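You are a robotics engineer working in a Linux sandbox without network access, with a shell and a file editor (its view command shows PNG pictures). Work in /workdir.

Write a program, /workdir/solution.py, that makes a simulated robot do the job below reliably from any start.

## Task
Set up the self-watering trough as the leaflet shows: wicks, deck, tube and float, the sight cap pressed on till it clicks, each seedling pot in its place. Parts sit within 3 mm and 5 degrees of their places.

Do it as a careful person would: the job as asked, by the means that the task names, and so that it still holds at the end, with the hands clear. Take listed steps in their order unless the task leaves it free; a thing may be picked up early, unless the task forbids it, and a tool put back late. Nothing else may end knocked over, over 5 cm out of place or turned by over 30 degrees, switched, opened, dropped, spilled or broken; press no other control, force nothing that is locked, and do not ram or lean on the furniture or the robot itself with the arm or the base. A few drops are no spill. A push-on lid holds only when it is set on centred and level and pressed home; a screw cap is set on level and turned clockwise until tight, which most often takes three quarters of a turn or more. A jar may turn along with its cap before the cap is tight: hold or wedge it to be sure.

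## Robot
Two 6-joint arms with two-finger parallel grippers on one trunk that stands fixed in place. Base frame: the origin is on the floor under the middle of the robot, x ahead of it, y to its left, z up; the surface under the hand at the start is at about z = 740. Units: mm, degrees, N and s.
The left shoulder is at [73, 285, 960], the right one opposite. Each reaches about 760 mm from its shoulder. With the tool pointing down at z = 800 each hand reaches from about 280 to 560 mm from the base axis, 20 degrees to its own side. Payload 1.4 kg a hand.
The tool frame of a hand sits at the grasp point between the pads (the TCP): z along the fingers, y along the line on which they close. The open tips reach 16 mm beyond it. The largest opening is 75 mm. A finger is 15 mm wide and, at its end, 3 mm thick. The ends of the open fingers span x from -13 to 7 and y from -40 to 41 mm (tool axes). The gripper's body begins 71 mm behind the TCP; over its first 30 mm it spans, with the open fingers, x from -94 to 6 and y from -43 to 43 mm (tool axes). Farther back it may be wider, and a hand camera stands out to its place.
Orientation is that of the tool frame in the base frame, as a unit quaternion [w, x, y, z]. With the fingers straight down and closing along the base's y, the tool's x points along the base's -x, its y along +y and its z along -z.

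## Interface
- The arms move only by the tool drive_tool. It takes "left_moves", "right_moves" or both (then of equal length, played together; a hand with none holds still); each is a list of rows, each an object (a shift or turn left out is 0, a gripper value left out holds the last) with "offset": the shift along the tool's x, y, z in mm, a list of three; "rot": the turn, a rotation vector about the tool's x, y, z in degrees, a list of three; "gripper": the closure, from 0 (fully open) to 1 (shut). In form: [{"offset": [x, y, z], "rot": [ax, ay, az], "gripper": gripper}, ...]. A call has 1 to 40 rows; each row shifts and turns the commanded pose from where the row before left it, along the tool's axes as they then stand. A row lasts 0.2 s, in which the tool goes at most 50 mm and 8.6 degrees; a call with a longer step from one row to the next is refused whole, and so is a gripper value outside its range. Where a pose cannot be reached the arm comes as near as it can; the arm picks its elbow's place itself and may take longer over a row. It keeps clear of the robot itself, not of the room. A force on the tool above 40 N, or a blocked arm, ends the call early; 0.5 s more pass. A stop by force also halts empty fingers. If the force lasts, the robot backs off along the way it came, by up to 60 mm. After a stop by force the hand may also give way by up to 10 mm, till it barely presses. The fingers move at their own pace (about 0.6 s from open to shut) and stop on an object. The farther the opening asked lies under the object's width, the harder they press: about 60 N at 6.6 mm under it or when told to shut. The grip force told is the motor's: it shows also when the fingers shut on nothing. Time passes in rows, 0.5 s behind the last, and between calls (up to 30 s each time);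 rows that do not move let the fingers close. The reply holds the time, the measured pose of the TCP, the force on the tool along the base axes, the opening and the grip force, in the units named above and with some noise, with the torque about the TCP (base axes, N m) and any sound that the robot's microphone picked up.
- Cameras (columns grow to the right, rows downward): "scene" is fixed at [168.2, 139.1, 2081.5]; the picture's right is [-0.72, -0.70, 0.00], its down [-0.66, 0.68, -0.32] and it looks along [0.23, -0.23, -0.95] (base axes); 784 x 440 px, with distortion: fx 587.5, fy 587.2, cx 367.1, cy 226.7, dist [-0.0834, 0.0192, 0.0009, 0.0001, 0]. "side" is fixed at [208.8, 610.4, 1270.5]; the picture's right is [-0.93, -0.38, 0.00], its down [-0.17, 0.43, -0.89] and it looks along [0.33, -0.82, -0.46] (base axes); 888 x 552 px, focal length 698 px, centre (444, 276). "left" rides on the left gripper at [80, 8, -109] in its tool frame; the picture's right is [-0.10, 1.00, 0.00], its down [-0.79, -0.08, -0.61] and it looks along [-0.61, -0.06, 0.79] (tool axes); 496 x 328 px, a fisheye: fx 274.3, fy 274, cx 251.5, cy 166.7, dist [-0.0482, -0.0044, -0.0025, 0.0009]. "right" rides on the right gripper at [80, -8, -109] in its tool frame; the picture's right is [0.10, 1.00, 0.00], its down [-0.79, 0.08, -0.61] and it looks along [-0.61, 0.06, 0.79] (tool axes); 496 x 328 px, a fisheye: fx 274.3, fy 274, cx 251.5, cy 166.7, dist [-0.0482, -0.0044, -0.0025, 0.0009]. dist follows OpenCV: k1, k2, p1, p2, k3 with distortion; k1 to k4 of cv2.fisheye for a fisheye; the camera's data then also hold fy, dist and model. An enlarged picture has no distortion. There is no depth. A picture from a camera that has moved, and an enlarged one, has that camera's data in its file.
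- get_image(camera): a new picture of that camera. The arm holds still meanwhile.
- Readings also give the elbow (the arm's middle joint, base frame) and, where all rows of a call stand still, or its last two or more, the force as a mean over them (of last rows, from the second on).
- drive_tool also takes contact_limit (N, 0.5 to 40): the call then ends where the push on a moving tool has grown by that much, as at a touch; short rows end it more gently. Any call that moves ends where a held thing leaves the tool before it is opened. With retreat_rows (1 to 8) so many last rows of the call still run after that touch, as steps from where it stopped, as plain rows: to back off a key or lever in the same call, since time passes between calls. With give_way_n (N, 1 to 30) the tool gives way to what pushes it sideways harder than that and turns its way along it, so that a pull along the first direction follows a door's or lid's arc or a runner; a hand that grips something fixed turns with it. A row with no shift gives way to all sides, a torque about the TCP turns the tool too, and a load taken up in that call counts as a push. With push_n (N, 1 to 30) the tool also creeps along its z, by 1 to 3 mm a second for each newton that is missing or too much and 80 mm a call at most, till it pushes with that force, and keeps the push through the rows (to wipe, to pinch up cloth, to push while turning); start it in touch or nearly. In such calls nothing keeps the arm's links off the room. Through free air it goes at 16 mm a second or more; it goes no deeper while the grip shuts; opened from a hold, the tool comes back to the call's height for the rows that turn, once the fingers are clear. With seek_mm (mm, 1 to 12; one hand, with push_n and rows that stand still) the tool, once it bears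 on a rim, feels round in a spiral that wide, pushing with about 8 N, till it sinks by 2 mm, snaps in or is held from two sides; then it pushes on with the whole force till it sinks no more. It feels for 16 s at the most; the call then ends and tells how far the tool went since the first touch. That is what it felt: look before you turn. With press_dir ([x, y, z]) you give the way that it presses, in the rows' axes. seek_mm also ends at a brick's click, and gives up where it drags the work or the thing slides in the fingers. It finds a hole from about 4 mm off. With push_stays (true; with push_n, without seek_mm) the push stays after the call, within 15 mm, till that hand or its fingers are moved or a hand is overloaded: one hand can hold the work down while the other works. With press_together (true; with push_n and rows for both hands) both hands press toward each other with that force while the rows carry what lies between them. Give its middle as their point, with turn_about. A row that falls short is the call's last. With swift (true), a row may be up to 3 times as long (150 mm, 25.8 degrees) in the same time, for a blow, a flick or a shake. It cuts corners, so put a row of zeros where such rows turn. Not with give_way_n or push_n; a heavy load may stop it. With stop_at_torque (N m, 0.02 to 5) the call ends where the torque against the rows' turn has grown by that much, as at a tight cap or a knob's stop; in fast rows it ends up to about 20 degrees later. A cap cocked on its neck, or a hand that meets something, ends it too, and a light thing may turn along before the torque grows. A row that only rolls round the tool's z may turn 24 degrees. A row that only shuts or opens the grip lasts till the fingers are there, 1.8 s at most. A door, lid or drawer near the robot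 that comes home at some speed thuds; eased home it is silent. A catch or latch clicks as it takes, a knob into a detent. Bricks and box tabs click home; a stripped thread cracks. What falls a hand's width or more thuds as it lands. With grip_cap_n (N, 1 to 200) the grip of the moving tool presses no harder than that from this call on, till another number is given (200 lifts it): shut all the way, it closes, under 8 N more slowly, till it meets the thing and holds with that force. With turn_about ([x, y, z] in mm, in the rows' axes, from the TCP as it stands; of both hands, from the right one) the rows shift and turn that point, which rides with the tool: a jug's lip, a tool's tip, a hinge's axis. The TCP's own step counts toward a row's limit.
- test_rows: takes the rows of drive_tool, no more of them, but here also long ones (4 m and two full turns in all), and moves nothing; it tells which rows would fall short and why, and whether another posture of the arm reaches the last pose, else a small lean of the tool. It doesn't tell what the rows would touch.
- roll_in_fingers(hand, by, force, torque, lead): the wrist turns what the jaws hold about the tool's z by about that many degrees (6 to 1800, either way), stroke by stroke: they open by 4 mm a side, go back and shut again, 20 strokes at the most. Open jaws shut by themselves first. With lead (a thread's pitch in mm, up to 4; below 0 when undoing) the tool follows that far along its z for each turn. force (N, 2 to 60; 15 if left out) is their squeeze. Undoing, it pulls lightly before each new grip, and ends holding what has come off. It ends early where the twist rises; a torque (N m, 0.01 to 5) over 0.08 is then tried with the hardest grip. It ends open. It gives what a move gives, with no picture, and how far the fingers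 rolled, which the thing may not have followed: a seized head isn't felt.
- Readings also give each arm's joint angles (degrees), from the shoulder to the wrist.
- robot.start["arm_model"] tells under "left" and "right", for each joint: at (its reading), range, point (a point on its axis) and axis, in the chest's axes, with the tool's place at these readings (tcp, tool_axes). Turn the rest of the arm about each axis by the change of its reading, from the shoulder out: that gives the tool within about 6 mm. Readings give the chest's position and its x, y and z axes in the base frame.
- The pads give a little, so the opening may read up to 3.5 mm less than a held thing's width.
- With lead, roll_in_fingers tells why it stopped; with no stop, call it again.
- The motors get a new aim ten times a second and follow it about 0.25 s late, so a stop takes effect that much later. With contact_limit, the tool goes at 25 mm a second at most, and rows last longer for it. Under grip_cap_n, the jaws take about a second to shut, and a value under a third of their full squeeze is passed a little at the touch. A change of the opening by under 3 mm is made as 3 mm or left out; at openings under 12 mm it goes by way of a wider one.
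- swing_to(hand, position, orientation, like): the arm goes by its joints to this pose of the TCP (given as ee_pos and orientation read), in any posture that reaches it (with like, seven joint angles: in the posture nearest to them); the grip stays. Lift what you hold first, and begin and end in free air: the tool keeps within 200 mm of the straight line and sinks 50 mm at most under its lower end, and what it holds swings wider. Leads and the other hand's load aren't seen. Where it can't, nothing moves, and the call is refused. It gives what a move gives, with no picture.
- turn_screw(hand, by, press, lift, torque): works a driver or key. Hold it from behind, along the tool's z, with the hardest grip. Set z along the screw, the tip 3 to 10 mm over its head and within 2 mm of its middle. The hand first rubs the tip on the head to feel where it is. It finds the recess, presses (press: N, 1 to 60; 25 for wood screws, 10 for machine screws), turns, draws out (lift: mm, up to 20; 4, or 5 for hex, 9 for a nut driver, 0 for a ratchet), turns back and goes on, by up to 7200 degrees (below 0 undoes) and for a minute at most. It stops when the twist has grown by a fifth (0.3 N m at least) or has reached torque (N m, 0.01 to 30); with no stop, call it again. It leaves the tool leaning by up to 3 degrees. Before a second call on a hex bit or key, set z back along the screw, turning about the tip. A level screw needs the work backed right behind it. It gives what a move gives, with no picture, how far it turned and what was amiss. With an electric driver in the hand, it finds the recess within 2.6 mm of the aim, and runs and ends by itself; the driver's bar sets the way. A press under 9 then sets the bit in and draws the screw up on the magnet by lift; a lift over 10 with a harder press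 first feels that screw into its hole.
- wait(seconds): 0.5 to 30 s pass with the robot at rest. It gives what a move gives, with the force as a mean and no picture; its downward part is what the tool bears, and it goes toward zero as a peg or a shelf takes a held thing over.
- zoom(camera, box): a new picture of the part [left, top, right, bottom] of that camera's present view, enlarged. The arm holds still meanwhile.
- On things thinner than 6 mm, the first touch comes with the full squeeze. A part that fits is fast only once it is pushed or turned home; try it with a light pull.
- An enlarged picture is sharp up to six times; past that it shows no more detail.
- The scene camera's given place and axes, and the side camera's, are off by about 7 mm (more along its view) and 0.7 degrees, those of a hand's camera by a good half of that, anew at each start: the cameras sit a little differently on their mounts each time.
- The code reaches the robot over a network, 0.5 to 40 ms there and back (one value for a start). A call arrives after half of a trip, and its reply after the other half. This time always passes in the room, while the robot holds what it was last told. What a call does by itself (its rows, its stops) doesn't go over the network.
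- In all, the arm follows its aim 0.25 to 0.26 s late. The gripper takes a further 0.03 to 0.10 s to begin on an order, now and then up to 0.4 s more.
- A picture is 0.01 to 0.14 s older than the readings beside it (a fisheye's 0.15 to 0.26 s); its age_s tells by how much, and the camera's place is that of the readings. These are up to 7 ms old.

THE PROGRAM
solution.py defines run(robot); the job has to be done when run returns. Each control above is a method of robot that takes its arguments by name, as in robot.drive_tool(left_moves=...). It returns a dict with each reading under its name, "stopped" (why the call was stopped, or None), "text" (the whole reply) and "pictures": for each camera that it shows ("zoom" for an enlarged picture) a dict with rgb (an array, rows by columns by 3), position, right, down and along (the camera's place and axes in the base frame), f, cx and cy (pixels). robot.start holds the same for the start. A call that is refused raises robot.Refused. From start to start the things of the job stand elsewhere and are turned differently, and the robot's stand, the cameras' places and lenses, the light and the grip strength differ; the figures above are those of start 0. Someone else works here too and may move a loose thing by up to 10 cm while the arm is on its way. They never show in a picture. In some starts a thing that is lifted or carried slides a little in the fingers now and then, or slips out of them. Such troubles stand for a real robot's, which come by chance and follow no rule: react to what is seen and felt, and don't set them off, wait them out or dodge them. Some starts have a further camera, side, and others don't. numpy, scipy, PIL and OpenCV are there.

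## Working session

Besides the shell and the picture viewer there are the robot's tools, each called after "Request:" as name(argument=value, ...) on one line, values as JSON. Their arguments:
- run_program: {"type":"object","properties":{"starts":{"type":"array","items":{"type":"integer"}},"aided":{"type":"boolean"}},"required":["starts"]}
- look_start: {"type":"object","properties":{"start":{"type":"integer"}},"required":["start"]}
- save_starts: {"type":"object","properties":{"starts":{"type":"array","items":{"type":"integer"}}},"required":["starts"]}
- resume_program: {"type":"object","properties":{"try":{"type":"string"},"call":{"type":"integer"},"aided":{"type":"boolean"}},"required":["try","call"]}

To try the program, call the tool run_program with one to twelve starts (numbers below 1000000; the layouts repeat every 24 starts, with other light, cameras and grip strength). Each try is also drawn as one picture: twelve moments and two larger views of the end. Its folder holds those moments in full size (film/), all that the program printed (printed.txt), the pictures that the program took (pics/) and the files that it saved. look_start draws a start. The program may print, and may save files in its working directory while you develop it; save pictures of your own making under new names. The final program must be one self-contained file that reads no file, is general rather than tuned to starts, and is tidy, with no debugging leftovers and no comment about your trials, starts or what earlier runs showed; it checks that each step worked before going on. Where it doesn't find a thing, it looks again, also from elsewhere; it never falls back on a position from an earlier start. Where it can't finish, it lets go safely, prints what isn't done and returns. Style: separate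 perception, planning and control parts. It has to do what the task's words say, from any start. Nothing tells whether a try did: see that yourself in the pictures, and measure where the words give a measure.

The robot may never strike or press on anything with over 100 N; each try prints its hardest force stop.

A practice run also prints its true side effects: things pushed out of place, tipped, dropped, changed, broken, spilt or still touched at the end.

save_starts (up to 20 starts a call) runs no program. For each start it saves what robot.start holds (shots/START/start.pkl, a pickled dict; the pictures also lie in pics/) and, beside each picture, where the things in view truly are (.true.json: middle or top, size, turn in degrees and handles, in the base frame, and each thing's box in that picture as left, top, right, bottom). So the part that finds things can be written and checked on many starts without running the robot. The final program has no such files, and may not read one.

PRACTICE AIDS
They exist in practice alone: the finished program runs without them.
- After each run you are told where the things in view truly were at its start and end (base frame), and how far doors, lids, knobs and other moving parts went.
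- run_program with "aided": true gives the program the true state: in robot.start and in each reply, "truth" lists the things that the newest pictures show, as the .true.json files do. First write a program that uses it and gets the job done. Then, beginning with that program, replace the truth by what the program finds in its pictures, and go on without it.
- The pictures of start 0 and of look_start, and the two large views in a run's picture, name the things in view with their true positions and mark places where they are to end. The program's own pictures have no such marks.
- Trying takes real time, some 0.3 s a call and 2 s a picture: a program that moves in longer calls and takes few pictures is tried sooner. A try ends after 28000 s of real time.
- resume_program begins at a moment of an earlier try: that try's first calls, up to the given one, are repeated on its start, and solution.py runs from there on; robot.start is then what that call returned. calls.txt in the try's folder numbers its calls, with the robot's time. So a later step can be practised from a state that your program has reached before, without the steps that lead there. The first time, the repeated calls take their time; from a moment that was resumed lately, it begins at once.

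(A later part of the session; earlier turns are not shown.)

Request:
run_program(starts=[0,3], aided=true)

```text
start 0: the program ran to its end; ended at 128 s after 99 calls; force stops 0; side effects: none; picture: runs/011_start0/film.png
truly, at the start (base frame, mm): watering trough middle [565.0, -209.0, 771.0], turned 99.0 degrees; clay wick middle [480.0, -399.0, 758.0], turned 22.0 degrees; clay wick middle [291.0, -140.0, 758.0], turned -75.0 degrees; clay wick middle [305.0, -390.0, 758.0], turned 104.0 degrees; pot deck middle [433.0, 70.0, 754.0], turned -140.0 degrees; level tube middle [456.0, -248.0, 775.0], turned -76.0 degrees; level float middle [358.0, -213.0, 789.0], turned -90.0 degrees; pink seedling pot middle [286.0, -218.0, 787.0], turned -53.0 degrees; yellow seedling pot middle [540.0, -454.0, 787.0], turned -31.0 degrees; blue seedling pot middle [455.0, -121.0, 787.0], turned -169.0 degrees; sight cap middle [434.0, -324.0, 755.0], turned -20.0 degrees; parts block middle [358.0, -170.0, 748.0], turned -90.0 degrees; filter screen middle [438.0, -615.0, 757.0], turned -90.0 degrees; valve wheel middle [348.0, -665.0, 753.0], turned -90.0 degrees; filter bowl middle [533.0, -630.0, 767.0], turned -90.0 degrees; address label middle [463.0, 340.0, 815.0], turned -90.0 degrees
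truly, at the end (base frame, mm): watering trough middle [565.0, -209.0, 771.0], turned 99.0 degrees; clay wick middle [480.0, -399.0, 758.0], turned 22.0 degrees; clay wick middle [291.0, -140.0, 758.0], turned -75.0 degrees; clay wick middle [305.0, -390.0, 758.0], turned 104.0 degrees; pot deck middle [433.0, 70.0, 754.0], turned -140.0 degrees; level tube middle [456.0, -248.0, 775.0], turned -76.0 degrees; level float middle [358.0, -213.0, 789.0], turned -90.0 degrees; pink seedling pot middle [286.0, -218.0, 787.0], turned -53.0 degrees; yellow seedling pot middle [540.0, -454.0, 787.0], turned -31.0 degrees; blue seedling pot middle [455.0, -121.0, 787.0], turned -169.0 degrees; sight cap middle [434.0, -324.0, 755.0], turned -20.0 degrees; parts block middle [358.0, -170.0, 748.0], turned -90.0 degrees; trough leaflet middle [790.0, -146.0, 873.0], turned -99.0 degrees; plant carton back bottom flap middle [332.0, 570.0, 751.0], turned to 0.0 degrees (shut 90.0, open 0.0); plant carton right bottom flap middle [336.0, 535.0, 744.0], turned to -0.0 degrees (shut 90.0, open 0.0); plant carton left bottom flap middle [336.0, 755.0, 748.0], turned to 0.0 degrees (shut 90.0, open 0.0)
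truly, parts that move: plant carton back bottom flap turns from 90 (shut) to 0 (open) degrees: 0 at the start, 0 to 0 on the way, 0 at the end; plant carton right bottom flap turns from 90 (shut) to 0 (open) degrees: -0 at the start, -0 to -0 on the way, -0 at the end; plant carton left bottom flap turns from 90 (shut) to 0 (open) degrees: 0 at the start, 0 to 0 on the way, 0 at the end; plant carton back wall turns from 90 (shut) to 0 (open) degrees: 178 at the start, 178 to 178 on the way, 178 at the end

start 3: the program ran to its end; ended at 103 s after 79 calls; force stops 0; side effects: none; picture: runs/011_start3/film.png
truly, at the start (base frame, mm): watering trough middle [536.0, -190.0, 771.0], turned -88.0 degrees; clay wick middle [386.0, -249.0, 758.0], turned -36.0 degrees; clay wick middle [439.0, -251.0, 758.0], turned -81.0 degrees; clay wick middle [422.0, -218.0, 758.0], turned -65.0 degrees; pot deck middle [559.0, 136.0, 754.0], turned 141.0 degrees; level tube middle [266.0, -261.0, 775.0], turned 39.0 degrees; level float middle [334.0, -137.0, 789.0], turned -82.0 degrees; pink seedling pot middle [502.0, -426.0, 787.0], turned -95.0 degrees; yellow seedling pot middle [419.0, -472.0, 787.0], turned 170.0 degrees; blue seedling pot middle [388.0, -312.0, 787.0], turned -120.0 degrees; sight cap middle [419.0, -150.0, 755.0], turned 22.0 degrees; parts block middle [329.0, -94.0, 748.0], turned -82.0 degrees; filter screen middle [438.0, -565.0, 757.0], turned -90.0 degrees; valve wheel middle [348.0, -615.0, 753.0], turned -90.0 degrees; filter bowl middle [533.0, -580.0, 767.0], turned -90.0 degrees
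truly, at the end (base frame, mm): watering trough middle [536.0, -190.0, 771.0], turned -88.0 degrees; clay wick middle [386.0, -249.0, 758.0], turned -36.0 degrees; clay wick middle [439.0, -251.0, 758.0], turned -81.0 degrees; clay wick middle [422.0, -218.0, 758.0], turned -65.0 degrees; pot deck middle [559.0, 136.0, 754.0], turned 141.0 degrees; level tube middle [266.0, -261.0, 775.0], turned 39.0 degrees; level float middle [334.0, -137.0, 789.0], turned -82.0 degrees; pink seedling pot middle [502.0, -426.0, 787.0], turned -95.0 degrees; yellow seedling pot middle [419.0, -472.0, 787.0], turned 170.0 degrees; blue seedling pot middle [458.0, -321.0, 787.0], turned -112.0 degrees; sight cap middle [419.0, -150.0, 755.0], turned 22.0 degrees; parts block middle [329.0, -94.0, 748.0], turned -82.0 degrees; plant carton back bottom flap middle [332.0, 620.0, 751.0], turned to 0.0 degrees (shut 90.0, open 0.0); plant carton right bottom flap middle [336.0, 585.0, 744.0], turned to -0.0 degrees (shut 90.0, open 0.0); plant carton back wall middle [426.0, 620.0, 751.0], turned to 178.0 degrees (shut 90.0, open 0.0); plant carton left bottom flap middle [336.0, 805.0, 748.0], turned to 0.0 degrees (shut 90.0, open 0.0)
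truly, parts that move: plant carton back bottom flap turns from 90 (shut) to 0 (open) degrees: 0 at the start, 0 to 0 on the way, 0 at the end; plant carton right bottom flap turns from 90 (shut) to 0 (open) degrees: -0 at the start, -0 to -0 on the way, -0 at the end; plant carton back wall turns from 90 (shut) to 0 (open) degrees: 178 at the start, 178 to 178 on the way, 178 at the end; plant carton left bottom flap turns from 90 (shut) to 0 (open) degrees: 0 at the start, 0 to 0 on the way, 0 at the end
```

```bash
cd /workdir/dev; cat ../runs/011_start*/out.txt; cat > t9.py <<'E'
from lib import *
D=pickle.load(open('/workdir/runs/011_start0/data.pkl','rb'))
ims=[]
for g in D['grip']:
    im=np.clip(255*(g['rgb'][:,:,::-1]/255.)**0.5,0,255).astype(np.uint8).copy()
    T=inv(g['cam'])@g['tool']
    pr=lambda X:(g['centre']+g['f']*apply(T,X)[:,:2]/apply(T,X)[:,2:]).astype(np.int32)
    for side in(1,-1):
        for piece in finger_points(g['gap'],side): cv2.polylines(im,[cv2.convexHull(pr(piece))],True,(0,255,255),1)
    def bx(xs,ys,zs,c):
        P=np.array(list(itertools.product(xs,ys,zs))); p=pr(P)
        for i in range(8):
            for j in range(i):
                if (P[i]!=P[j]).sum()==1: cv2.line(im,tuple(map(int,p[i])),tuple(map(int,p[j])),c,1)
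    bx((-94,8),(-46,46),(-101,-56),(0,255,0)); bx((68,98),(-23,7),(-130,-100),(0,0,255))
    ims.append(im[:,180:720])
grid(ims,3)
E
python3 t9.py
```

```text
left 40 0.9901960784313726 102 [-1.82 -2.5   3.81 -0.17 -0.39  0.05]
left 75 0.8571428571428571 91 [-1.7  -2.8   4.58 -0.25 -0.44  0.05]
right 40 0.9411764705882353 102 [-0.74 -0.19  6.94 -0.29 -0.27 -0.25]
right 75 0.9438202247191011 89 [-0.83 -0.44  7.9  -0.31 -0.23 -0.28]
park True [79.9 -4.9 95.7 74.6 -0.  -0.1] None
left 40 0.9803921568627451 102 [ 1.95 -0.68  9.45  0.21 -0.27  0.17]
left 75 0.9444444444444444 90 [ 1.95 -0.67  9.48  0.22 -0.27  0.17]
right 40 0.8921568627450981 102 [-2.13 -0.72 -1.99 -0.1  -0.03 -0.23]
right 75 0.9578947368421052 95 [-2.21 -0.86 -1.77 -0.15 -0.   -0.25]
park True [79.6 -5.  95.3 74.9 -0.3 -0.4] None
```

View /workdir/v/a.png

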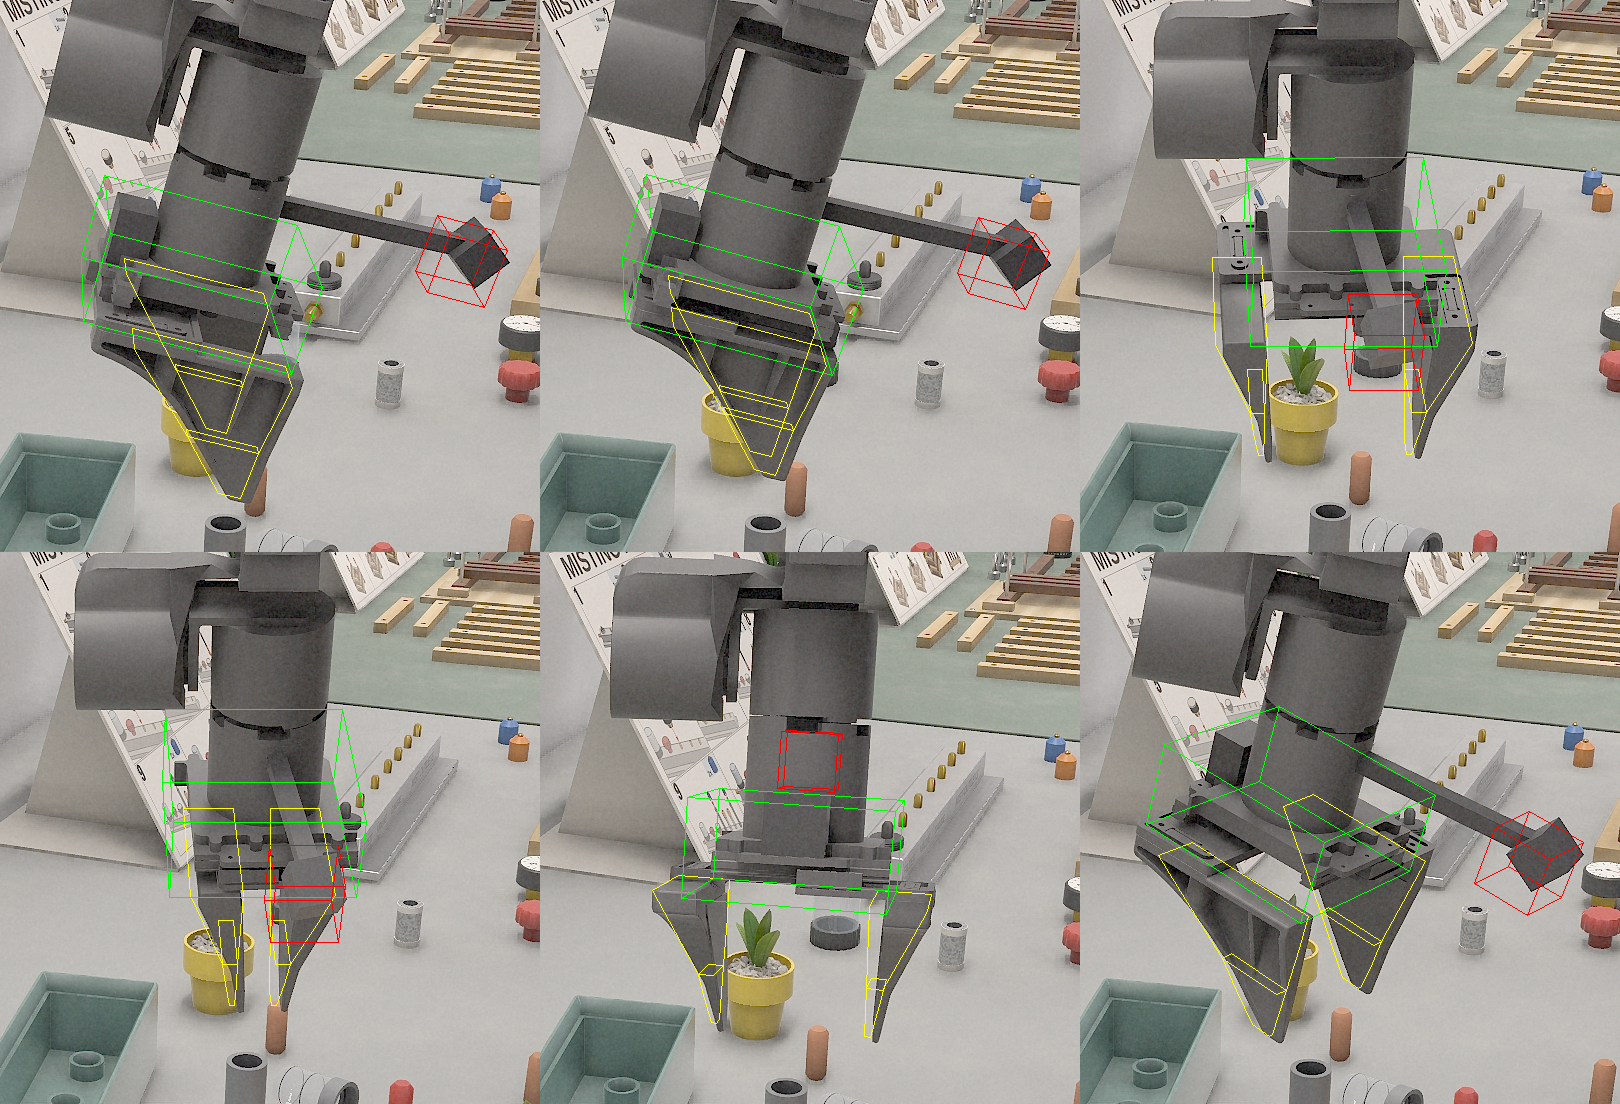

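```bash
cd /workdir/dev; sed -i 's/(-37.5, -53, 18.3), (-56, -70, 26)\]/(-37.5, -57, 18.3), (-57, -92, 26)]/' ../src/b_parts.py; cat > t9.py <<'E'
from lib import *
ims=[]
for s in (0,3):
  D=pickle.load(open(f'/workdir/runs/011_start{s}/data.pkl','rb'))
  for l in D['looks']:
    n=l['t']['name']
    if any(k in n for k in('cap','float')) or (s==0 and any(k in n for k in('tube','wick','pink'))): ims.append(cv2.resize(l['view']['rgb'][:,:,::-1],None,fx=.6,fy=.6,interpolation=cv2.INTER_AREA))
grid(ims,6); print(len(ims))
E
python3 t9.py
```

```text
21
```

View /workdir/v/a.png

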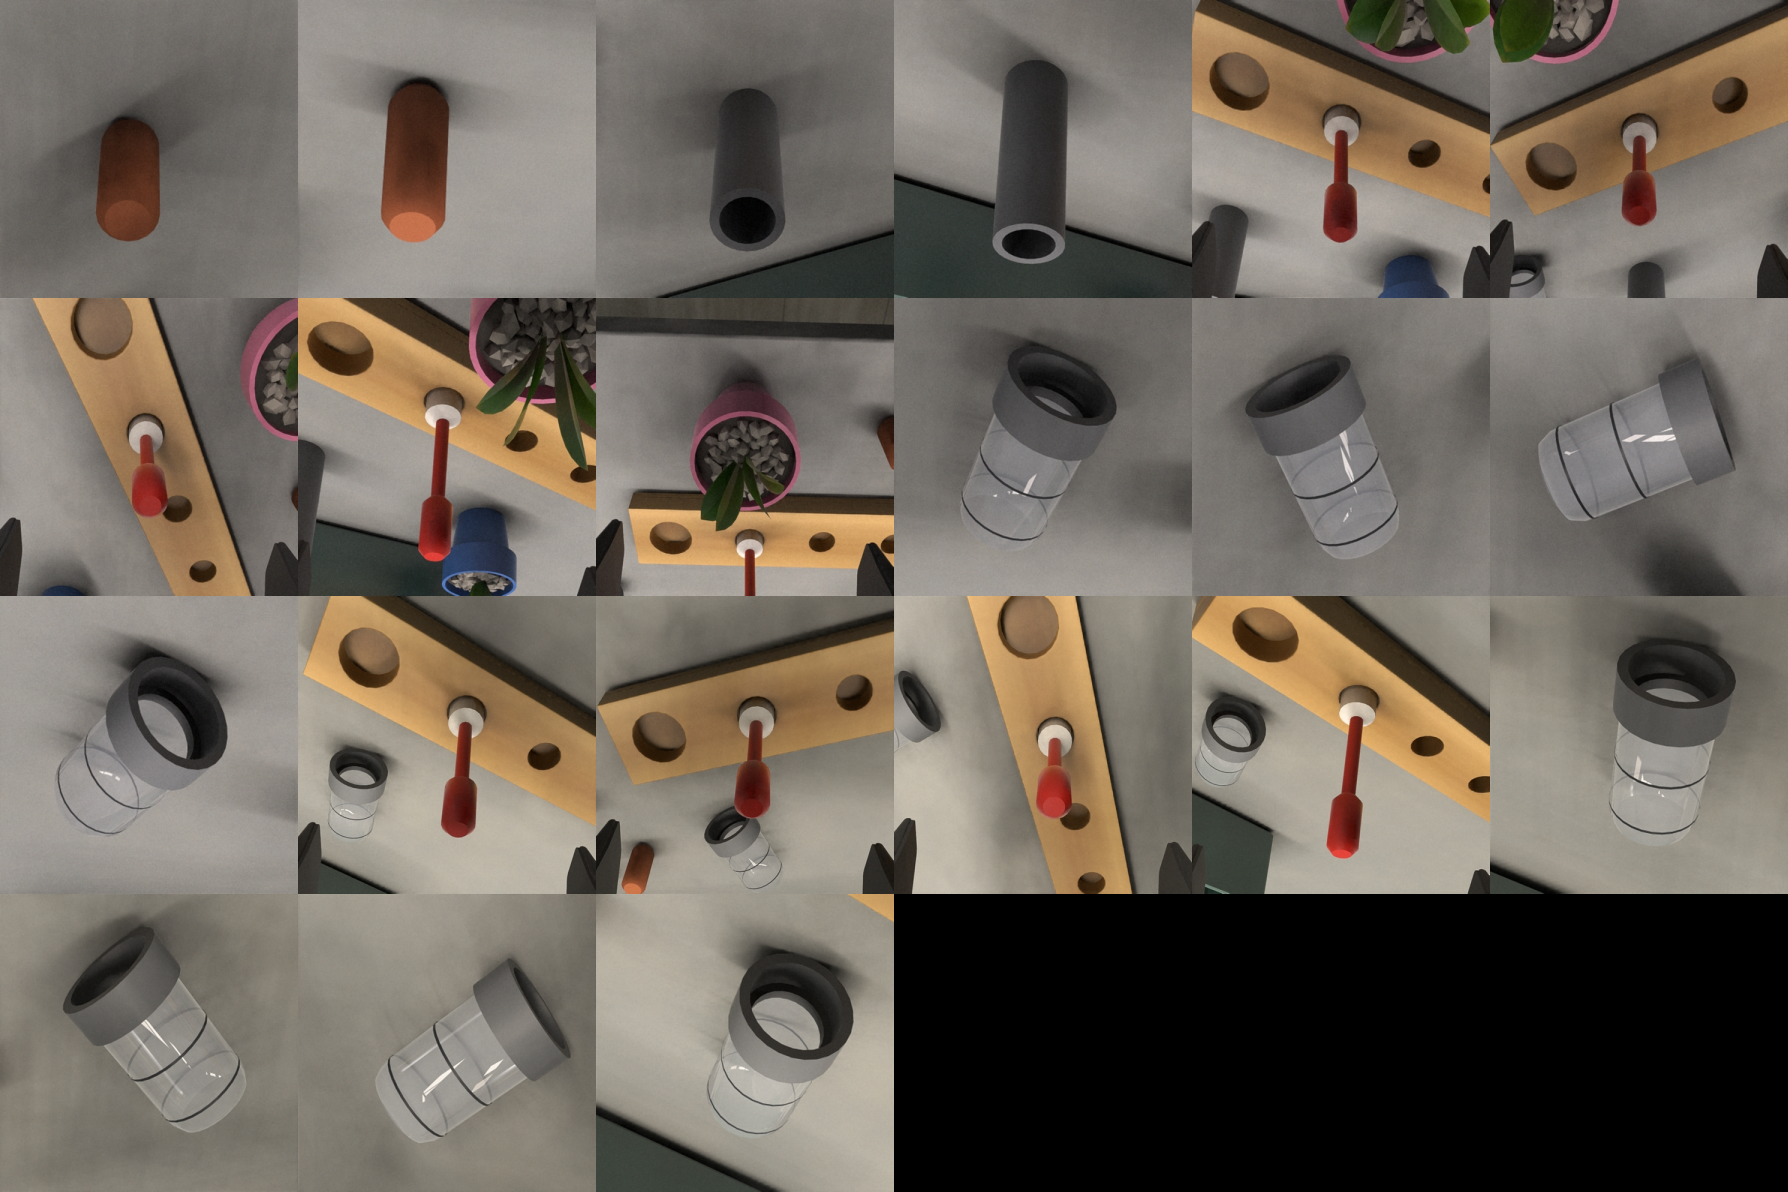

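```bash
cd /workdir/dev; sed -i "s/R=about(2,t\['yaw'\])@about(0,t\['tilt'\])/R=about(2,t['yaw'])@about(1,t['tilt'])/" rec.py
python3 - <<'E'
s=open('../src/b_parts.py').read()
s=s.replace("s.circle(p['g'], z + side * p['w'], (0, side), LIGHT, n=20)","s.circle(p['g'], z + side * p['w'], (0, side), LIGHT, n=32, facing=(1, 0))")
s=s.replace("z1=24, z2=39","z1=27, z2=44")
open('../src/b_parts.py','w').write(s)
E
cat > cal2.py <<'E'
from calib import *
def truth_pose(t):
    c=np.array(t['centre'],float)
    if t['tilt']>45:
        R=about(2,t['yaw'])@about(1,t['tilt']); return frame(R,c-R[:,2]*t['size'][2]/2)
    return flat_pose(c[0],c[1],t['foot_top_z'][0],t['yaw'])
def looks(key,runs=('011_start0','011_start3')):
    out=[]
    for r in runs:
        D=pickle.load(open(f'/workdir/runs/{r}/data.pkl','rb'))
        for l in D['looks']:
            if key in l['t']['name'] and not('blue' in l['t']['name'] and r.endswith('3')):
                v=View(l['view']); W=truth_pose(l['t']); T=inv(l['cam'])@W
                A=adjoint(inv(W)@l['tool']); C=A@variances(6,1.5)@A.T
                if key not in('deck','watering','block'): C[5,:]=C[:,5]=0
                scr=[(hand_shape(l['gap']),inv(l['cam'])@l['tool'],2)]
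                out.append(dict(view=v,T=T,C=C+1e-7*np.eye(6),screens=scr,name=l['t']['name'],W=W,l=l))
    return out
if __name__=='__main__':
    key=sys.argv[1]
    fn,fixed={'wick':(wick_shape,['r']),'tube':(tube_shape,['r']),'cap':(cap_shape,['r']),'float':(float_shape,['top']),'deck':(deck_shape,['hx','t']),'seedling':(lambda p:pot_shape('x',p),['r'])}[key]
    POT_CUES['x']=ANY
    par=dict((pot_shape if key=='seedling' else fn).__defaults__[0]); data=looks(key)
    for a in sys.argv[2:]: k,v=a.split('='); par[k]=float(v)
    calibrate(fn,par,data,iters=8,fixed=fixed,reach=5)
    calibrate(fn,par,data,iters=6,fixed=fixed,reach=3,first_search=False)
    for d in data: print(np.round(d['fit'].found,2),d['fit'].count,(d['l']['cam']@d['T'])[:3,3]-d['W'][:3,3])
    grid([draw(d['view'],[(fn(par),d['T'],(0,255,255))],screens=d['screens'],gain=1.4) for d in data[:8]],4)
E
for k in wick tube; do python3 cal2.py $k; done; python3 cal2.py cap
```

```text
e=5.39(0.10) c=2.75(0.13) | found 0.99 0.97
e=5.40(0.10) c=2.77(0.13) | found 0.99 0.97
0.97 70 [ 3.47 -7.71 -0.19]
1.0 68 [ 4.24 -7.41 -0.25]
1.0 74 [ 2.61  2.32 -2.13]
1.0 70 [4.2  4.17 1.1 ]
i=8.88(0.03) h=70.85(0.37) | found 0.94 0.9
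i=8.88(0.03) h=70.83(0.37) | found 0.94 0.9
0.9 119 [ 4.91 -0.55 -1.18]
1.0 118 [ 5.01 -2.84  0.26]
0.92 115 [ 0.72  6.38 -1.41]
h=10.92(0.06) i=12.23(0.05) g=13.25(0.05) z1=25.19(0.07) z2=41.07(0.09) w=0.37(0.02) | found 0.86 0.79
h=10.92(0.05) i=12.23(0.05) g=13.25(0.05) z1=25.19(0.07) z2=41.07(0.09) w=0.37(0.02) | found 0.86 0.79
0.84 153 [ 1.81 -4.29  1.64]
0.9 155 [ 2.36 -3.75  0.45]
0.94 126 [ 1.65 -2.93  1.27]
0.82 147 [ 0.92 -6.11  3.67]
0.81 151 [-1.69  5.42  1.81]
0.89 151 [-1.34  4.56  1.66]
0.91 151 [-1.7   5.84  1.24]
0.79 145 [-2.1   4.53  3.53]
```

```bash
cd /workdir/dev; cp ../v/a.png ../v/b.png; python3 cal2.py float; cp ../v/a.png ../v/c.png;  python3 cal2.py seedling; cp ../v/a.png ../v/d.png; python3 cal2.py deck; python3 - <<'E'
import cv2,numpy as np
ims=[cv2.imread(f'/workdir/v/{k}.png')[:496] for k in 'bcda']
cv2.imwrite('/workdir/v/a.png',cv2.resize(np.vstack(ims),None,fx=.8,fy=.8,interpolation=cv2.INTER_AREA))
E
```

```text
b=8.02(0.06) bz=20.63(0.50) bz2=23.70(0.44) s=2.86(0.03) h=6.42(0.05) hz0=58.89(0.36) hz=65.42(0.25) hz2=84.89(0.18) e=3.83(0.23) b0=1.29(0.54) b0z=6.87(0.55) | found 0.87 0.8
b=8.14(0.05) bz=19.19(0.38) bz2=22.44(0.31) s=2.88(0.02) h=6.48(0.05) hz0=58.66(0.39) hz=65.09(0.28) hz2=84.90(0.25) e=4.00(0.30) b0=1.26(0.48) b0z=6.82(0.42) | found 0.89 0.83
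0.91 138 [ 6.48  1.13 -1.55]
0.92 128 [ 5.95 -2.04 -3.62]
0.85 127 [ 3.85  2.21 -3.81]
0.83 146 [10.06  1.47  1.32]
0.92 135 [ 0.27  9.49 -2.15]
0.94 129 [ 0.53  5.81 -2.58]
0.91 124 [-2.79 10.43 -5.56]
0.85 147 [ 5.07 12.95  0.86]
b=17.18(0.05) w=19.79(0.20) z=29.98(0.14) top=50.24(0.15) i=22.93(0.04) | found 0.85 0.8
b=17.22(0.05) w=19.60(0.20) z=29.91(0.14) top=50.18(0.15) i=22.93(0.03) | found 0.84 0.8
0.84 122 [4.91 0.14 0.  ]
0.93 121 [ 2.95 -7.01  0.43]
0.8 147 [ 3.46 -6.88  1.23]
0.81 122 [4.67 3.51 0.55]
0.84 147 [5.51 1.24 2.02]
0.82 125 [ 3.12 -1.75  0.26]
0.81 144 [ 4.78 -0.66  2.45]
0.86 125 [ 3.18 -1.65 -0.21]
0.88 145 [ 4.95 -1.56  2.71]
hy=34.11(0.06) big=21.28(0.03) small=12.85(0.04) kx=6.00(2.24) ky=16.00(2.24) kz=29.00(2.24) | found 1.0 1.0
hy=34.11(0.06) big=21.28(0.03) small=12.85(0.04) kx=6.00(2.24) ky=16.00(2.24) kz=29.00(2.24) | found 1.0 1.0
1.0 224 [-6.1   4.98 -3.89]
1.0 204 [-7.42  2.97 -1.87]
1.0 196 [-7.81  5.17 -3.02]
1.0 224 [-5.11  4.21 -9.2 ]
1.0 192 [-3.94  7.74 -5.2 ]
1.0 199 [-3.31  3.74 -3.02]
1.0 220 [-4.35  6.7  -1.29]
1.0 189 [ -2.25   9.21 -12.61]
```

View /workdir/v/a.png

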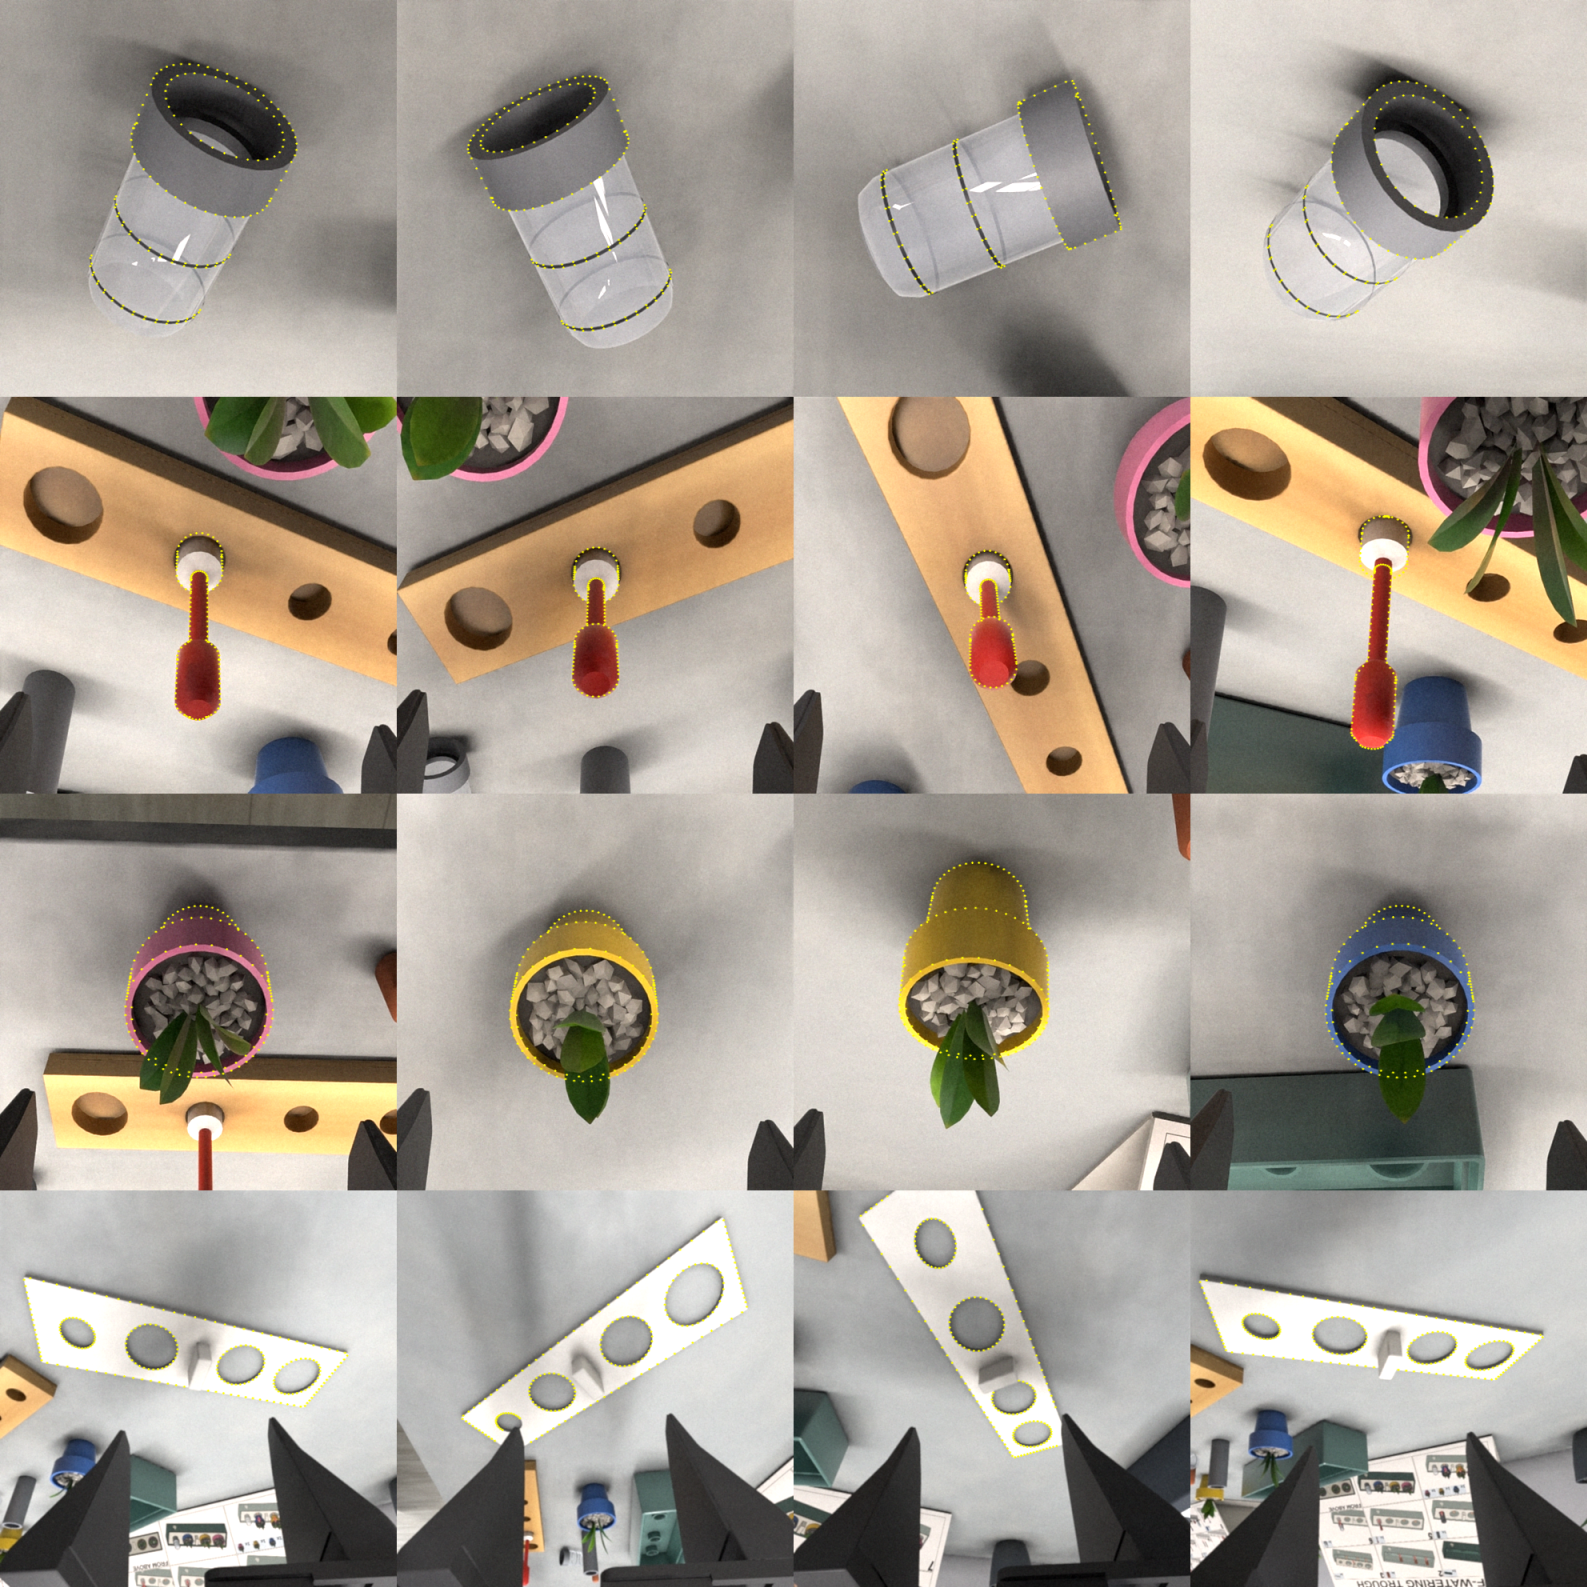

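```bash
cd /workdir; python3 - <<'E'
s=open('src/b_parts.py').read()
a=s.index("def deck_shape"); b=s.index("def finger_outline")
s=s[:a]+'''def deck_shape():
    holes = [(x, 21.25) for x in WICK_SEATS] + [(TUBE_SEAT, 12.85)]
    s = Shape().bound((0, 0, 10), 136)
    s.solid(box((-129, 129), (-34, 34), (0, PLATE)), *[drum(r + 0.2, -2, r + 0.2, 8, x) for x, r in holes])
    s.solid(box((-6, 6), (-16, 16), (0, 29)))
    s.rectangle(129, 34.05, PLATE, (-1, 0), LIGHT, 8)
    for x, r in holes:
        s.circle(r, PLATE, (1, 0), LIGHT, x, 32)
    return s


def block_shape():
    s = Shape().bound((0, 0, 8), 120).solid(box((-115, 115), (-22, 22), (0, 17)))
    s.rectangle(115, 22, 17, (-1, 0), WOOD, facing=(-1, 0))
    s.rectangle(115, 22, 0, (-1, 1), WOOD, facing=(1, 0))
    return s


def wick_shape():
    return Shape().bound((0, 0, 18), 20).turned([(5.4, 0), (7, 2.8), (7, 33.2), (5.4, 36)], RED)


def tube_shape():
    s = Shape().bound((0, 0, 35), 38).turned([(12, 0), (12, 70)], ANY, drum(9.1, -2, 9.1, 72))
    for z, face in ((0, -1), (70, 1)):
        s.circle(8.85, z, (1, 0), LIGHT, n=32, facing=(0, face))
        s.circle(12, z, (-1, 0), ANY, n=32, facing=(1, 0)) if z else None
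    return s


def float_shape(p=dict(b=8, bz=22, bz2=25, s=2.87, h=6.45, hz0=58.8, hz=65.2, hz2=84.9, e=4, top=88, b0=6, b0z=2)):
    s = Shape().bound((0, 0, 44), 46)
    s.turned([(p['b0'], 0), (p['b'], p['b0z']), (p['b'], p['bz']), (p['s'], p['bz2'])], ANY)
    s.turned([(p['s'], p['bz2']), (p['s'], p['hz0']), (p['h'], p['hz']), (p['h'], p['hz2']), (p['e'], p['top'])], RED)
    return s


def cap_shape():
    s = Shape().bound((0, 0, 25), 30).turned([(15, 0), (15, 10.95)], ANY, drum(12, -2, 12, 20))
    s.circle(12.23, 0, (1, 0), LIGHT, n=32, facing=(0, -1))
    for z, side in itertools.product((25.2, 41.1), (1, -1)):
        s.circle(13.25, z + side * 0.37, (0, side), LIGHT, n=32, facing=(1, 0))
    return s


def pot_shape(colour):
    s = Shape().bound((0, 0, 25), 36).turned([(17.2, 0), (19.7, 30), (25, 30), (25, 50.1)], POT_CUES[colour])
    s.circle(25, 50.1, (-1, 0), LIGHT, n=32, facing=(1, 0))
    s.circle(22.93, 50.1, (1, 0), LIGHT, n=32, facing=(-1, 0))
    return s


'''+s[b:]
s=s.replace('''        s.circle(12, z, (-1, 0), ANY, n=32, facing=(1, 0)) if z else None
''','''    s.circle(12, 70, (-1, 0), ANY, n=32, facing=(1, 0))
''')
s+='''def hand_balls(gap):
    """Balls (x, y, z, radius) in the tool frame that outline the fingers, the body and the camera."""
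    z, back, thick = np.array(FINGER).T
    balls = []
    for level in (16, 11, 6, 1, -5, -11, -17, -23, -30, -37, -44, -51, -57):
        x0, y1 = np.interp(-level, -z, back), np.interp(-level, -z, thick)
        across = np.linspace(x0, 6.3, int(np.ceil((6.3 - x0) / 12)) + 1)
        corners = [(x, y1) for x in across] + [(x0, 0), (6.3, 0)]
        balls += [(x, side * (gap / 2 + y), level, max(0, -level - 20) / 12) for x, y in corners for side in (1, -1)]
    balls += [(x, y, -76, 17) for x in (-82, -56, -30, -4) for y in (-32, 0, 32)]
    balls += [(x, 0, -117, 12) for x in (5, 25, 45, 62)] + [(85, -7, -116, 21), (85, 7, -116, 21)]
    return np.array(balls + [(-44, 0, -110, 34), (-44, 0, -160, 36)], float)


class Grasp:
    """A way to hold a part: the tool's pose in the part's frame and the width between the pads."""

    PAD = np.array([0.0, 0.0, 10.0])      # the middle of the pads' bearing part, in the tool frame

    def __init__(self, R, height, width, penalty):
        self.pose, self.width, self.penalty = frame(R, height * UP - R @ self.PAD), width, penalty


def side_grasps(height, width, tilts, best=20, penalty=0.0, azimuths=(0,)):
    return [Grasp(tool_rotation(azimuth, tilt), height, width, penalty + ((tilt - best) / 25) ** 2)
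            for azimuth in azimuths for tilt in tilts]


def end_grasp(length, penalty):
    """For a part that lies: a pad on each of its ends."""
    return [Grasp(about(0, 90), length / 2, length, penalty)]


class Kind:
    """What the program knows of a sort of part.

    `steps` are the (radius, top) of a round part, which may spin freely about its axis;
    `slabs` are the (x, y, half length, half width, top) of the others.
    """

    def __init__(self, name, shape, grasps=(), steps=(), slabs=(), squeeze=15, reversible=False):
        self.name, self.shape, self.grasps, self.squeeze = name, shape, grasps, squeeze
        self.steps, self.slabs, self.reversible = steps, slabs, reversible
        self.round = bool(steps)
        self.height = max(row[-1] for row in steps or slabs)
        self.radius = max(r for r, _ in steps) if steps else max(np.hypot(abs(x) + a, abs(y) + b) for x, y, a, b, _ in slabs)

    def prisms(self, T):
        """Upright prisms (x, y, yaw, half length, half width, rounding, top) that enclose the part at pose T."""
        rows = [(*apply(T, (x, y, 0))[:2], heading(T[:3, 0]), a, b, 0, T[2, 3] + top) for x, y, a, b, top in self.slabs]
        lean = np.hypot(*T[:2, 2])
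        for r, top in self.steps:
            ends = apply(T, [(0, 0, 0), (0, 0, top)])
            half = max(top * lean / 2 - 0.6 * r * lean, 0)
            rows.append((*ends.mean(0)[:2], heading(T[:3, 2]), half, 0, r, ends[:, 2].max() + r * lean))
        return rows

    def balls(self):
        """Balls that outline the part in its own frame."""
        if self.round:
            r, top = self.steps[0]
            return np.array([(0, 0, z, r) for z in np.linspace(r, max(top - r, r), 5)], float)
        _, _, a, b, _ = self.slabs[0]
        return np.array([(x, y, 3, 3) for x in np.linspace(3 - a, a - 3, 19) for y in np.linspace(3 - b, b - 3, 5)])


UPRIGHT = (0, 8, 15, 22, 29, 35, 40, 45, 50, 55)
STEEP = (60, 65, 70, 90, 110, -90, -70)
WALLS = [(0, 0, 135, 40, SOCKET_TOP)] + [
    wall for s in (1, -1) for wall in ((0, 38 * s, 135, 2, RIM), (133 * s, 0, 2, 40, RIM),
                                       (0, 36 * s, 135, 4, LEDGE), (131 * s, 0, 4, 40, LEDGE))]
TROUGH = Kind("trough", trough_shape(), slabs=WALLS)
BLOCK = Kind("parts block", block_shape(), slabs=[(0, 0, 115, 22, 17)])
WICK = Kind("wick", wick_shape(), side_grasps(22, 14, UPRIGHT) + side_grasps(27, 14, UPRIGHT[4:], penalty=0.5),
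            steps=[(7, 36)], reversible=True)
DECK = Kind("deck", deck_shape(), side_grasps(16, 12, UPRIGHT, azimuths=(90, -90))
            + side_grasps(17, 32, (-15, 0, 10, 20, 30, 40), 10, 1.5, (0, 180)),
            slabs=[(0, 0, 129, 34, PLATE), (0, 0, 6, 16, 29)], squeeze=40)
TUBE = Kind("tube", tube_shape(), side_grasps(58, 24, UPRIGHT), steps=[(12, 70)], squeeze=25, reversible=True)
FLOAT = Kind("float", float_shape(), side_grasps(76, 13, UPRIGHT), steps=[(8, 88)])
CAP = Kind("sight cap", cap_shape(), side_grasps(28, 26.5, UPRIGHT + STEEP[:3], 45) + side_grasps(28, 26.5, STEEP[3:], 0, -15)
           + side_grasps(38, 26.5, (-45, -50, -55), 0, -2) + end_grasp(50, 2), steps=[(15, 50)], squeeze=35)
POTS = {colour: Kind(colour + " pot", pot_shape(colour), side_grasps(43, 50, UPRIGHT), steps=[(25, 50), (20, 94)], squeeze=20)
        for colour in POT_SEATS}


'''
s=s.replace('''    levels = [(16, -5, 2.6), (1.5, -18, 5.3), (-12, -30, 7.6), (-37.5, -57, 18.3), (-57, -92, 26)]
''','').replace("for part in (levels[:3], levels[2:])]","for part in (FINGER[:3], FINGER[2:])]")
s=s.replace('''the deck's thickness
''','''the deck's thickness
FINGER = [(16, -5, 2.6), (1.5, -18, 5.3), (-12, -30, 7.6), (-37.5, -57, 18.3), (-57, -92, 26)]    # z, back edge, thickness
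''')
open('src/b_parts.py','w').write(s)
E
cat > src/f_plan.py <<'E'
# ======================================================================================
# Planning: free space, grasps, the hops of a part to its seat, and the arm's ways
# ======================================================================================

FAR = 25.0          # clearances count up to this
HOP_COST = 4.0


class Room:
    """The obstacles: the table, the prisms of known things and the clutter of unknown ones."""

    def __init__(self, prisms, clutter):
        self.prisms, self.clutter = prisms, clutter

    def distance(self, points):
        flat = points.reshape(-1, 3)
        d = np.minimum(flat[:, 2] - TABLE, self.clutter.distance(flat))
        low = np.flatnonzero(flat[:, 2] < max([p[-1] for p in self.prisms], default=0) + 2 * FAR)
        x, y, z = flat[low].T.copy()
        for px, py, yaw, a, b, r, top in self.prisms:
            c, s = direction(yaw)[:2]
            k = np.flatnonzero((np.abs(x - px) < a * abs(c) + b * abs(s) + r + 2 * FAR)
                               & (np.abs(y - py) < a * abs(s) + b * abs(c) + r + 2 * FAR) & (z < top + 2 * FAR))
            dx, dy = x[k] - px, y[k] - py
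            u, v, up = np.abs(dx * c + dy * s) - a, np.abs(dy * c - dx * s) - b, z[k] - top
            side = np.hypot(np.maximum(u, 0), np.maximum(v, 0)) + np.minimum(np.maximum(u, v), 0) - r
            apart = np.hypot(np.maximum(side, 0), np.maximum(up, 0)) + np.minimum(np.maximum(side, up), 0)
            d[low[k]] = np.minimum(d[low[k]], apart)
        return d.reshape(points.shape[:-1])

    def clearance(self, poses, balls):
        """How far the balls, carried by each of the poses, keep from everything."""
        points = balls[:, :3] @ poses[..., :3, :3].swapaxes(-1, -2) + poses[..., None, :3, 3]
        return np.minimum((self.distance(points) - balls[:, 3]).min(-1), FAR)

    def arm_clearance(self, arm, q, balls):
        """The same for a hand at these joint angles, with the wrist's motor that stands out ahead of it."""
        poses, points, axes = arm.chain(q)
        motor = self.distance(points[..., 4, :] - 66 * axes[..., 4, :]) - 52
        return np.minimum(self.clearance(poses, balls), motor)


class Site:
    """Where a part is taken or left: its pose, how high it must rise from there, and how wide the fingers open."""

    def __init__(self, pose, rise=45.0, play=6.0):
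        self.pose, self.rise, self.play = pose, rise, play

    def spins(self, kind):
        """The part's poses that look alike here."""
        if not kind.round:
            return self.pose[None]
        if self.pose[2, 2] > 0.7:
            return self.pose @ frame(about(2, np.arange(0, 360, 10)))
        level = heading(self.pose[2, :2])
        return self.pose @ frame(about(2, level + np.arange(0, 360, 15)))


class Hop:
    """One pick and place: the tool's poses at the two sites."""

    def __init__(self, hand, grasp, source, target, take, leave, cost):
        self.hand, self.grasp, self.source, self.target = hand, grasp, source, target
        self.take, self.leave, self.cost = take, leave, cost


def hold_costs(room, arm, poses, gap, rise):
    """How awkward each of the tool poses is, from 0 to infinity (blocked or out of reach)."""
    cost = np.full(poses.shape[:-2], np.inf)
    q, slack = arm.solve(poses)
    slack = np.minimum(slack, arm.solve(shifted(poses, np.multiply.outer(rise, UP)))[1])
    ok = (slack > 2.5) & (poses[..., 2, 2] < -0.3)
    if ok.any():
        clear = room.arm_clearance(arm, q[ok], hand_balls(gap))
        awkward = (np.maximum(9 - clear, 0) / 3.5) ** 2 + (np.maximum(9 - slack[ok], 0) / 4) ** 2
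        cost[ok] = np.where(clear > 1.2, awkward + (q[ok][:, 4] / 45) ** 2 + (q[ok][:, 5] / 130) ** 2, np.inf)
    return cost


def site_costs(room, hands, kind, sites):
    """For each site and each (hand, grasp): the least cost of holding the part there, and the tool's pose for it."""
    options = list(itertools.product(hands, kind.grasps))
    costs, poses = np.full((len(sites), len(options)), np.inf), np.zeros((len(sites), len(options), 4, 4))
    spins = [site.spins(kind) for site in sites]
    for key in {(len(s), site.play) for s, site in zip(spins, sites)}:
        group = [i for i, site in enumerate(sites) if (len(spins[i]), site.play) == key]
        parts, rise = np.array([spins[i] for i in group]), np.array([[sites[i].rise] for i in group])
        for k, (hand, grasp) in enumerate(options):
            tools = parts @ grasp.pose
            cost = hold_costs(room, hand.arm, tools, min(grasp.width + 2 * key[1], FULL_GAP), rise)
            cost += (np.arcsin(np.clip(tools[..., 2, 1], -1, 1)) / (15 * DEG)) ** 2
            best = np.arange(len(group)), cost.argmin(1)
            costs[group, k], poses[group, k] = cost[best] + grasp.penalty / 2, tools[best]
    return options, costs, poses


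def resting_sites(room, kind, lying):
    """Free places on the table where a part can be set down for a while."""
    spots = np.array([(x, y, TABLE) for x in range(260, 640, 45) for y in range(-560, 561, 45)], float)
    spots = spots[room.clutter.on_table(spots)]
    if not kind.round:
        poses = [frame(about(2, yaw), spots) for yaw in range(0, 360, 20)]
    else:
        poses = [frame(None, spots)]
        turns = [about(2, yaw) @ about(1, 90) for yaw in range(0, 360, 30)] if lying else []
        poses += [frame(R, spots + UP * kind.radius - R[:, 2] * kind.height / 2) for R in turns]
    poses, balls = np.concatenate(poses), kind.balls()
    points = balls[:, :3] @ poses[:, :3, :3].swapaxes(1, 2) + poses[:, None, :3, 3]
    free = room.clutter.on_table(points).all(1)
    points[..., 2] = TABLE + 2 * FAR
    return poses[free]
E
echo
```

```text
(no output)
```

```bash
cd /workdir; cat > src/e_survey.py <<'E'
# ======================================================================================
# Perception: finding things on the table
# ======================================================================================

PIXEL = 1.2                                   # mm on the table for a pixel of the plan view
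CORNER, EXTENT = np.array([100.0, 820.0]), np.array([860.0, 1640.0])     # its nearest left corner, and its size


def plan_view(views):
    """Joins pictures from one place into the view of a camera there that looks straight down."""
    eye = views[0].told[:3, 3]
    f, size = (eye[2] - TABLE) / PIXEL, tuple((EXTENT / PIXEL).astype(int))
    centre = (eye[:2] - CORNER) * (1, -1) / PIXEL
    axes = np.diag([1.0, -1.0, -1.0])
    rgb, depth = np.zeros((*size[::-1], 3), np.uint8), np.zeros(size[::-1], np.float32)
    for view in views:
        lens = np.array([[view.f, 0, view.centre[0]], [0, view.f, view.centre[1]], [0, 0, 1]])
        H = lens @ view.told[:3, :3].T @ axes @ np.array([[1 / f, 0, -centre[0] / f], [0, 1 / f, -centre[1] / f], [0, 0, 1]])
        inside = cv2.distanceTransform(np.pad(np.ones(view.size[::-1] - 2, np.uint8), 1), cv2.DIST_L1, 3)
        image, inside = (cv2.warpPerspective(a, H, size, flags=cv2.INTER_LINEAR | cv2.WARP_INVERSE_MAP) for a in (view.rgb, inside))
        rgb[inside > depth] = image[inside > depth]
        depth = np.maximum(depth, inside)
    return View(dict(rgb=rgb, f=f, cx=centre[0] + 0.5, cy=centre[1] + 0.5, position=eye, right=axes[0], down=axes[1], along=axes[2]))


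def disc(radius):
    return cv2.getStructuringElement(cv2.MORPH_ELLIPSE, (2 * int(radius / PIXEL) + 1,) * 2)


def bare_table(view):
    """Where a plan view shows bare table, and the log colour of each pixel less the table's there."""
    gx, gy = view.slopes(1.2)
    edges = np.sqrt((gx ** 2 + gy ** 2).mean(2))
    plain = (edges < 0.085) & (view.rgb.max(2) > 0)
    plain = cv2.morphologyEx(plain.astype(np.uint8), cv2.MORPH_OPEN, disc(5))
    count, labels = cv2.connectedComponents(plain, connectivity=4)
    middle = labels[len(labels) // 6:-len(labels) // 6, int(230 / PIXEL):int(600 / PIXEL)]
    bare = labels == 1 + np.bincount(middle.ravel(), minlength=count + 1)[1:].argmax()
    weight = cv2.resize(bare.astype(np.float32), None, fx=0.125, fy=0.125, interpolation=cv2.INTER_AREA)
    colour = cv2.resize(view.log * bare[..., None], None, fx=0.125, fy=0.125, interpolation=cv2.INTER_AREA)
    near, wide = ([cv2.GaussianBlur(a, (0, 0), blur) for a in (colour, weight)] for blur in (4, 25))
    level = (near[0] + 0.05 * wide[0]) / (near[1] + 0.05 * wide[1] + 1e-9)[..., None]
    return bare, view.log - cv2.resize(level, tuple(view.size))


E
sed -i 's/^def resting_sites/def resting_sites_old/' src/f_plan.py
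cat > dev/sv.py <<'E'
from lib import *
from common import truth
def load(s):
    f=sorted(glob.glob(f'/workdir/runs/0[01][089]_start{s}/data.pkl'))[-1]
    return pickle.load(open(f,'rb'))
def truth_pose(t):
    c=np.array(t['centre'],float)
    if t['tilt']>45:
        R=about(2,t['yaw'])@about(1,t['tilt']); return frame(R,c-R[:,2]*t['size'][2]/2)
    return flat_pose(c[0],c[1],t['foot_top_z'][0],t['yaw'])
if __name__=='__main__':
    ims=[]
    for s in map(int,sys.argv[1:]):
        D=load(s); v=plan_view([View(t) for t in D['tiles']]); bare,rel=bare_table(v)
        im=v.rgb[:,:,::-1].copy(); cs,_=cv2.findContours(bare.astype(np.uint8),cv2.RETR_LIST,cv2.CHAIN_APPROX_NONE); cv2.drawContours(im,cs,-1,(0,255,255),2)
        ims.append(cv2.resize(im,None,fx=.42,fy=.42,interpolation=cv2.INTER_AREA))
    grid(ims,6)
E
cd dev; time python3 sv.py 0 1 2 3 4 5 6 7 8 9 10 11
```

```text
real	0m2.157s
user	0m2.352s
sys	0m0.232s
```

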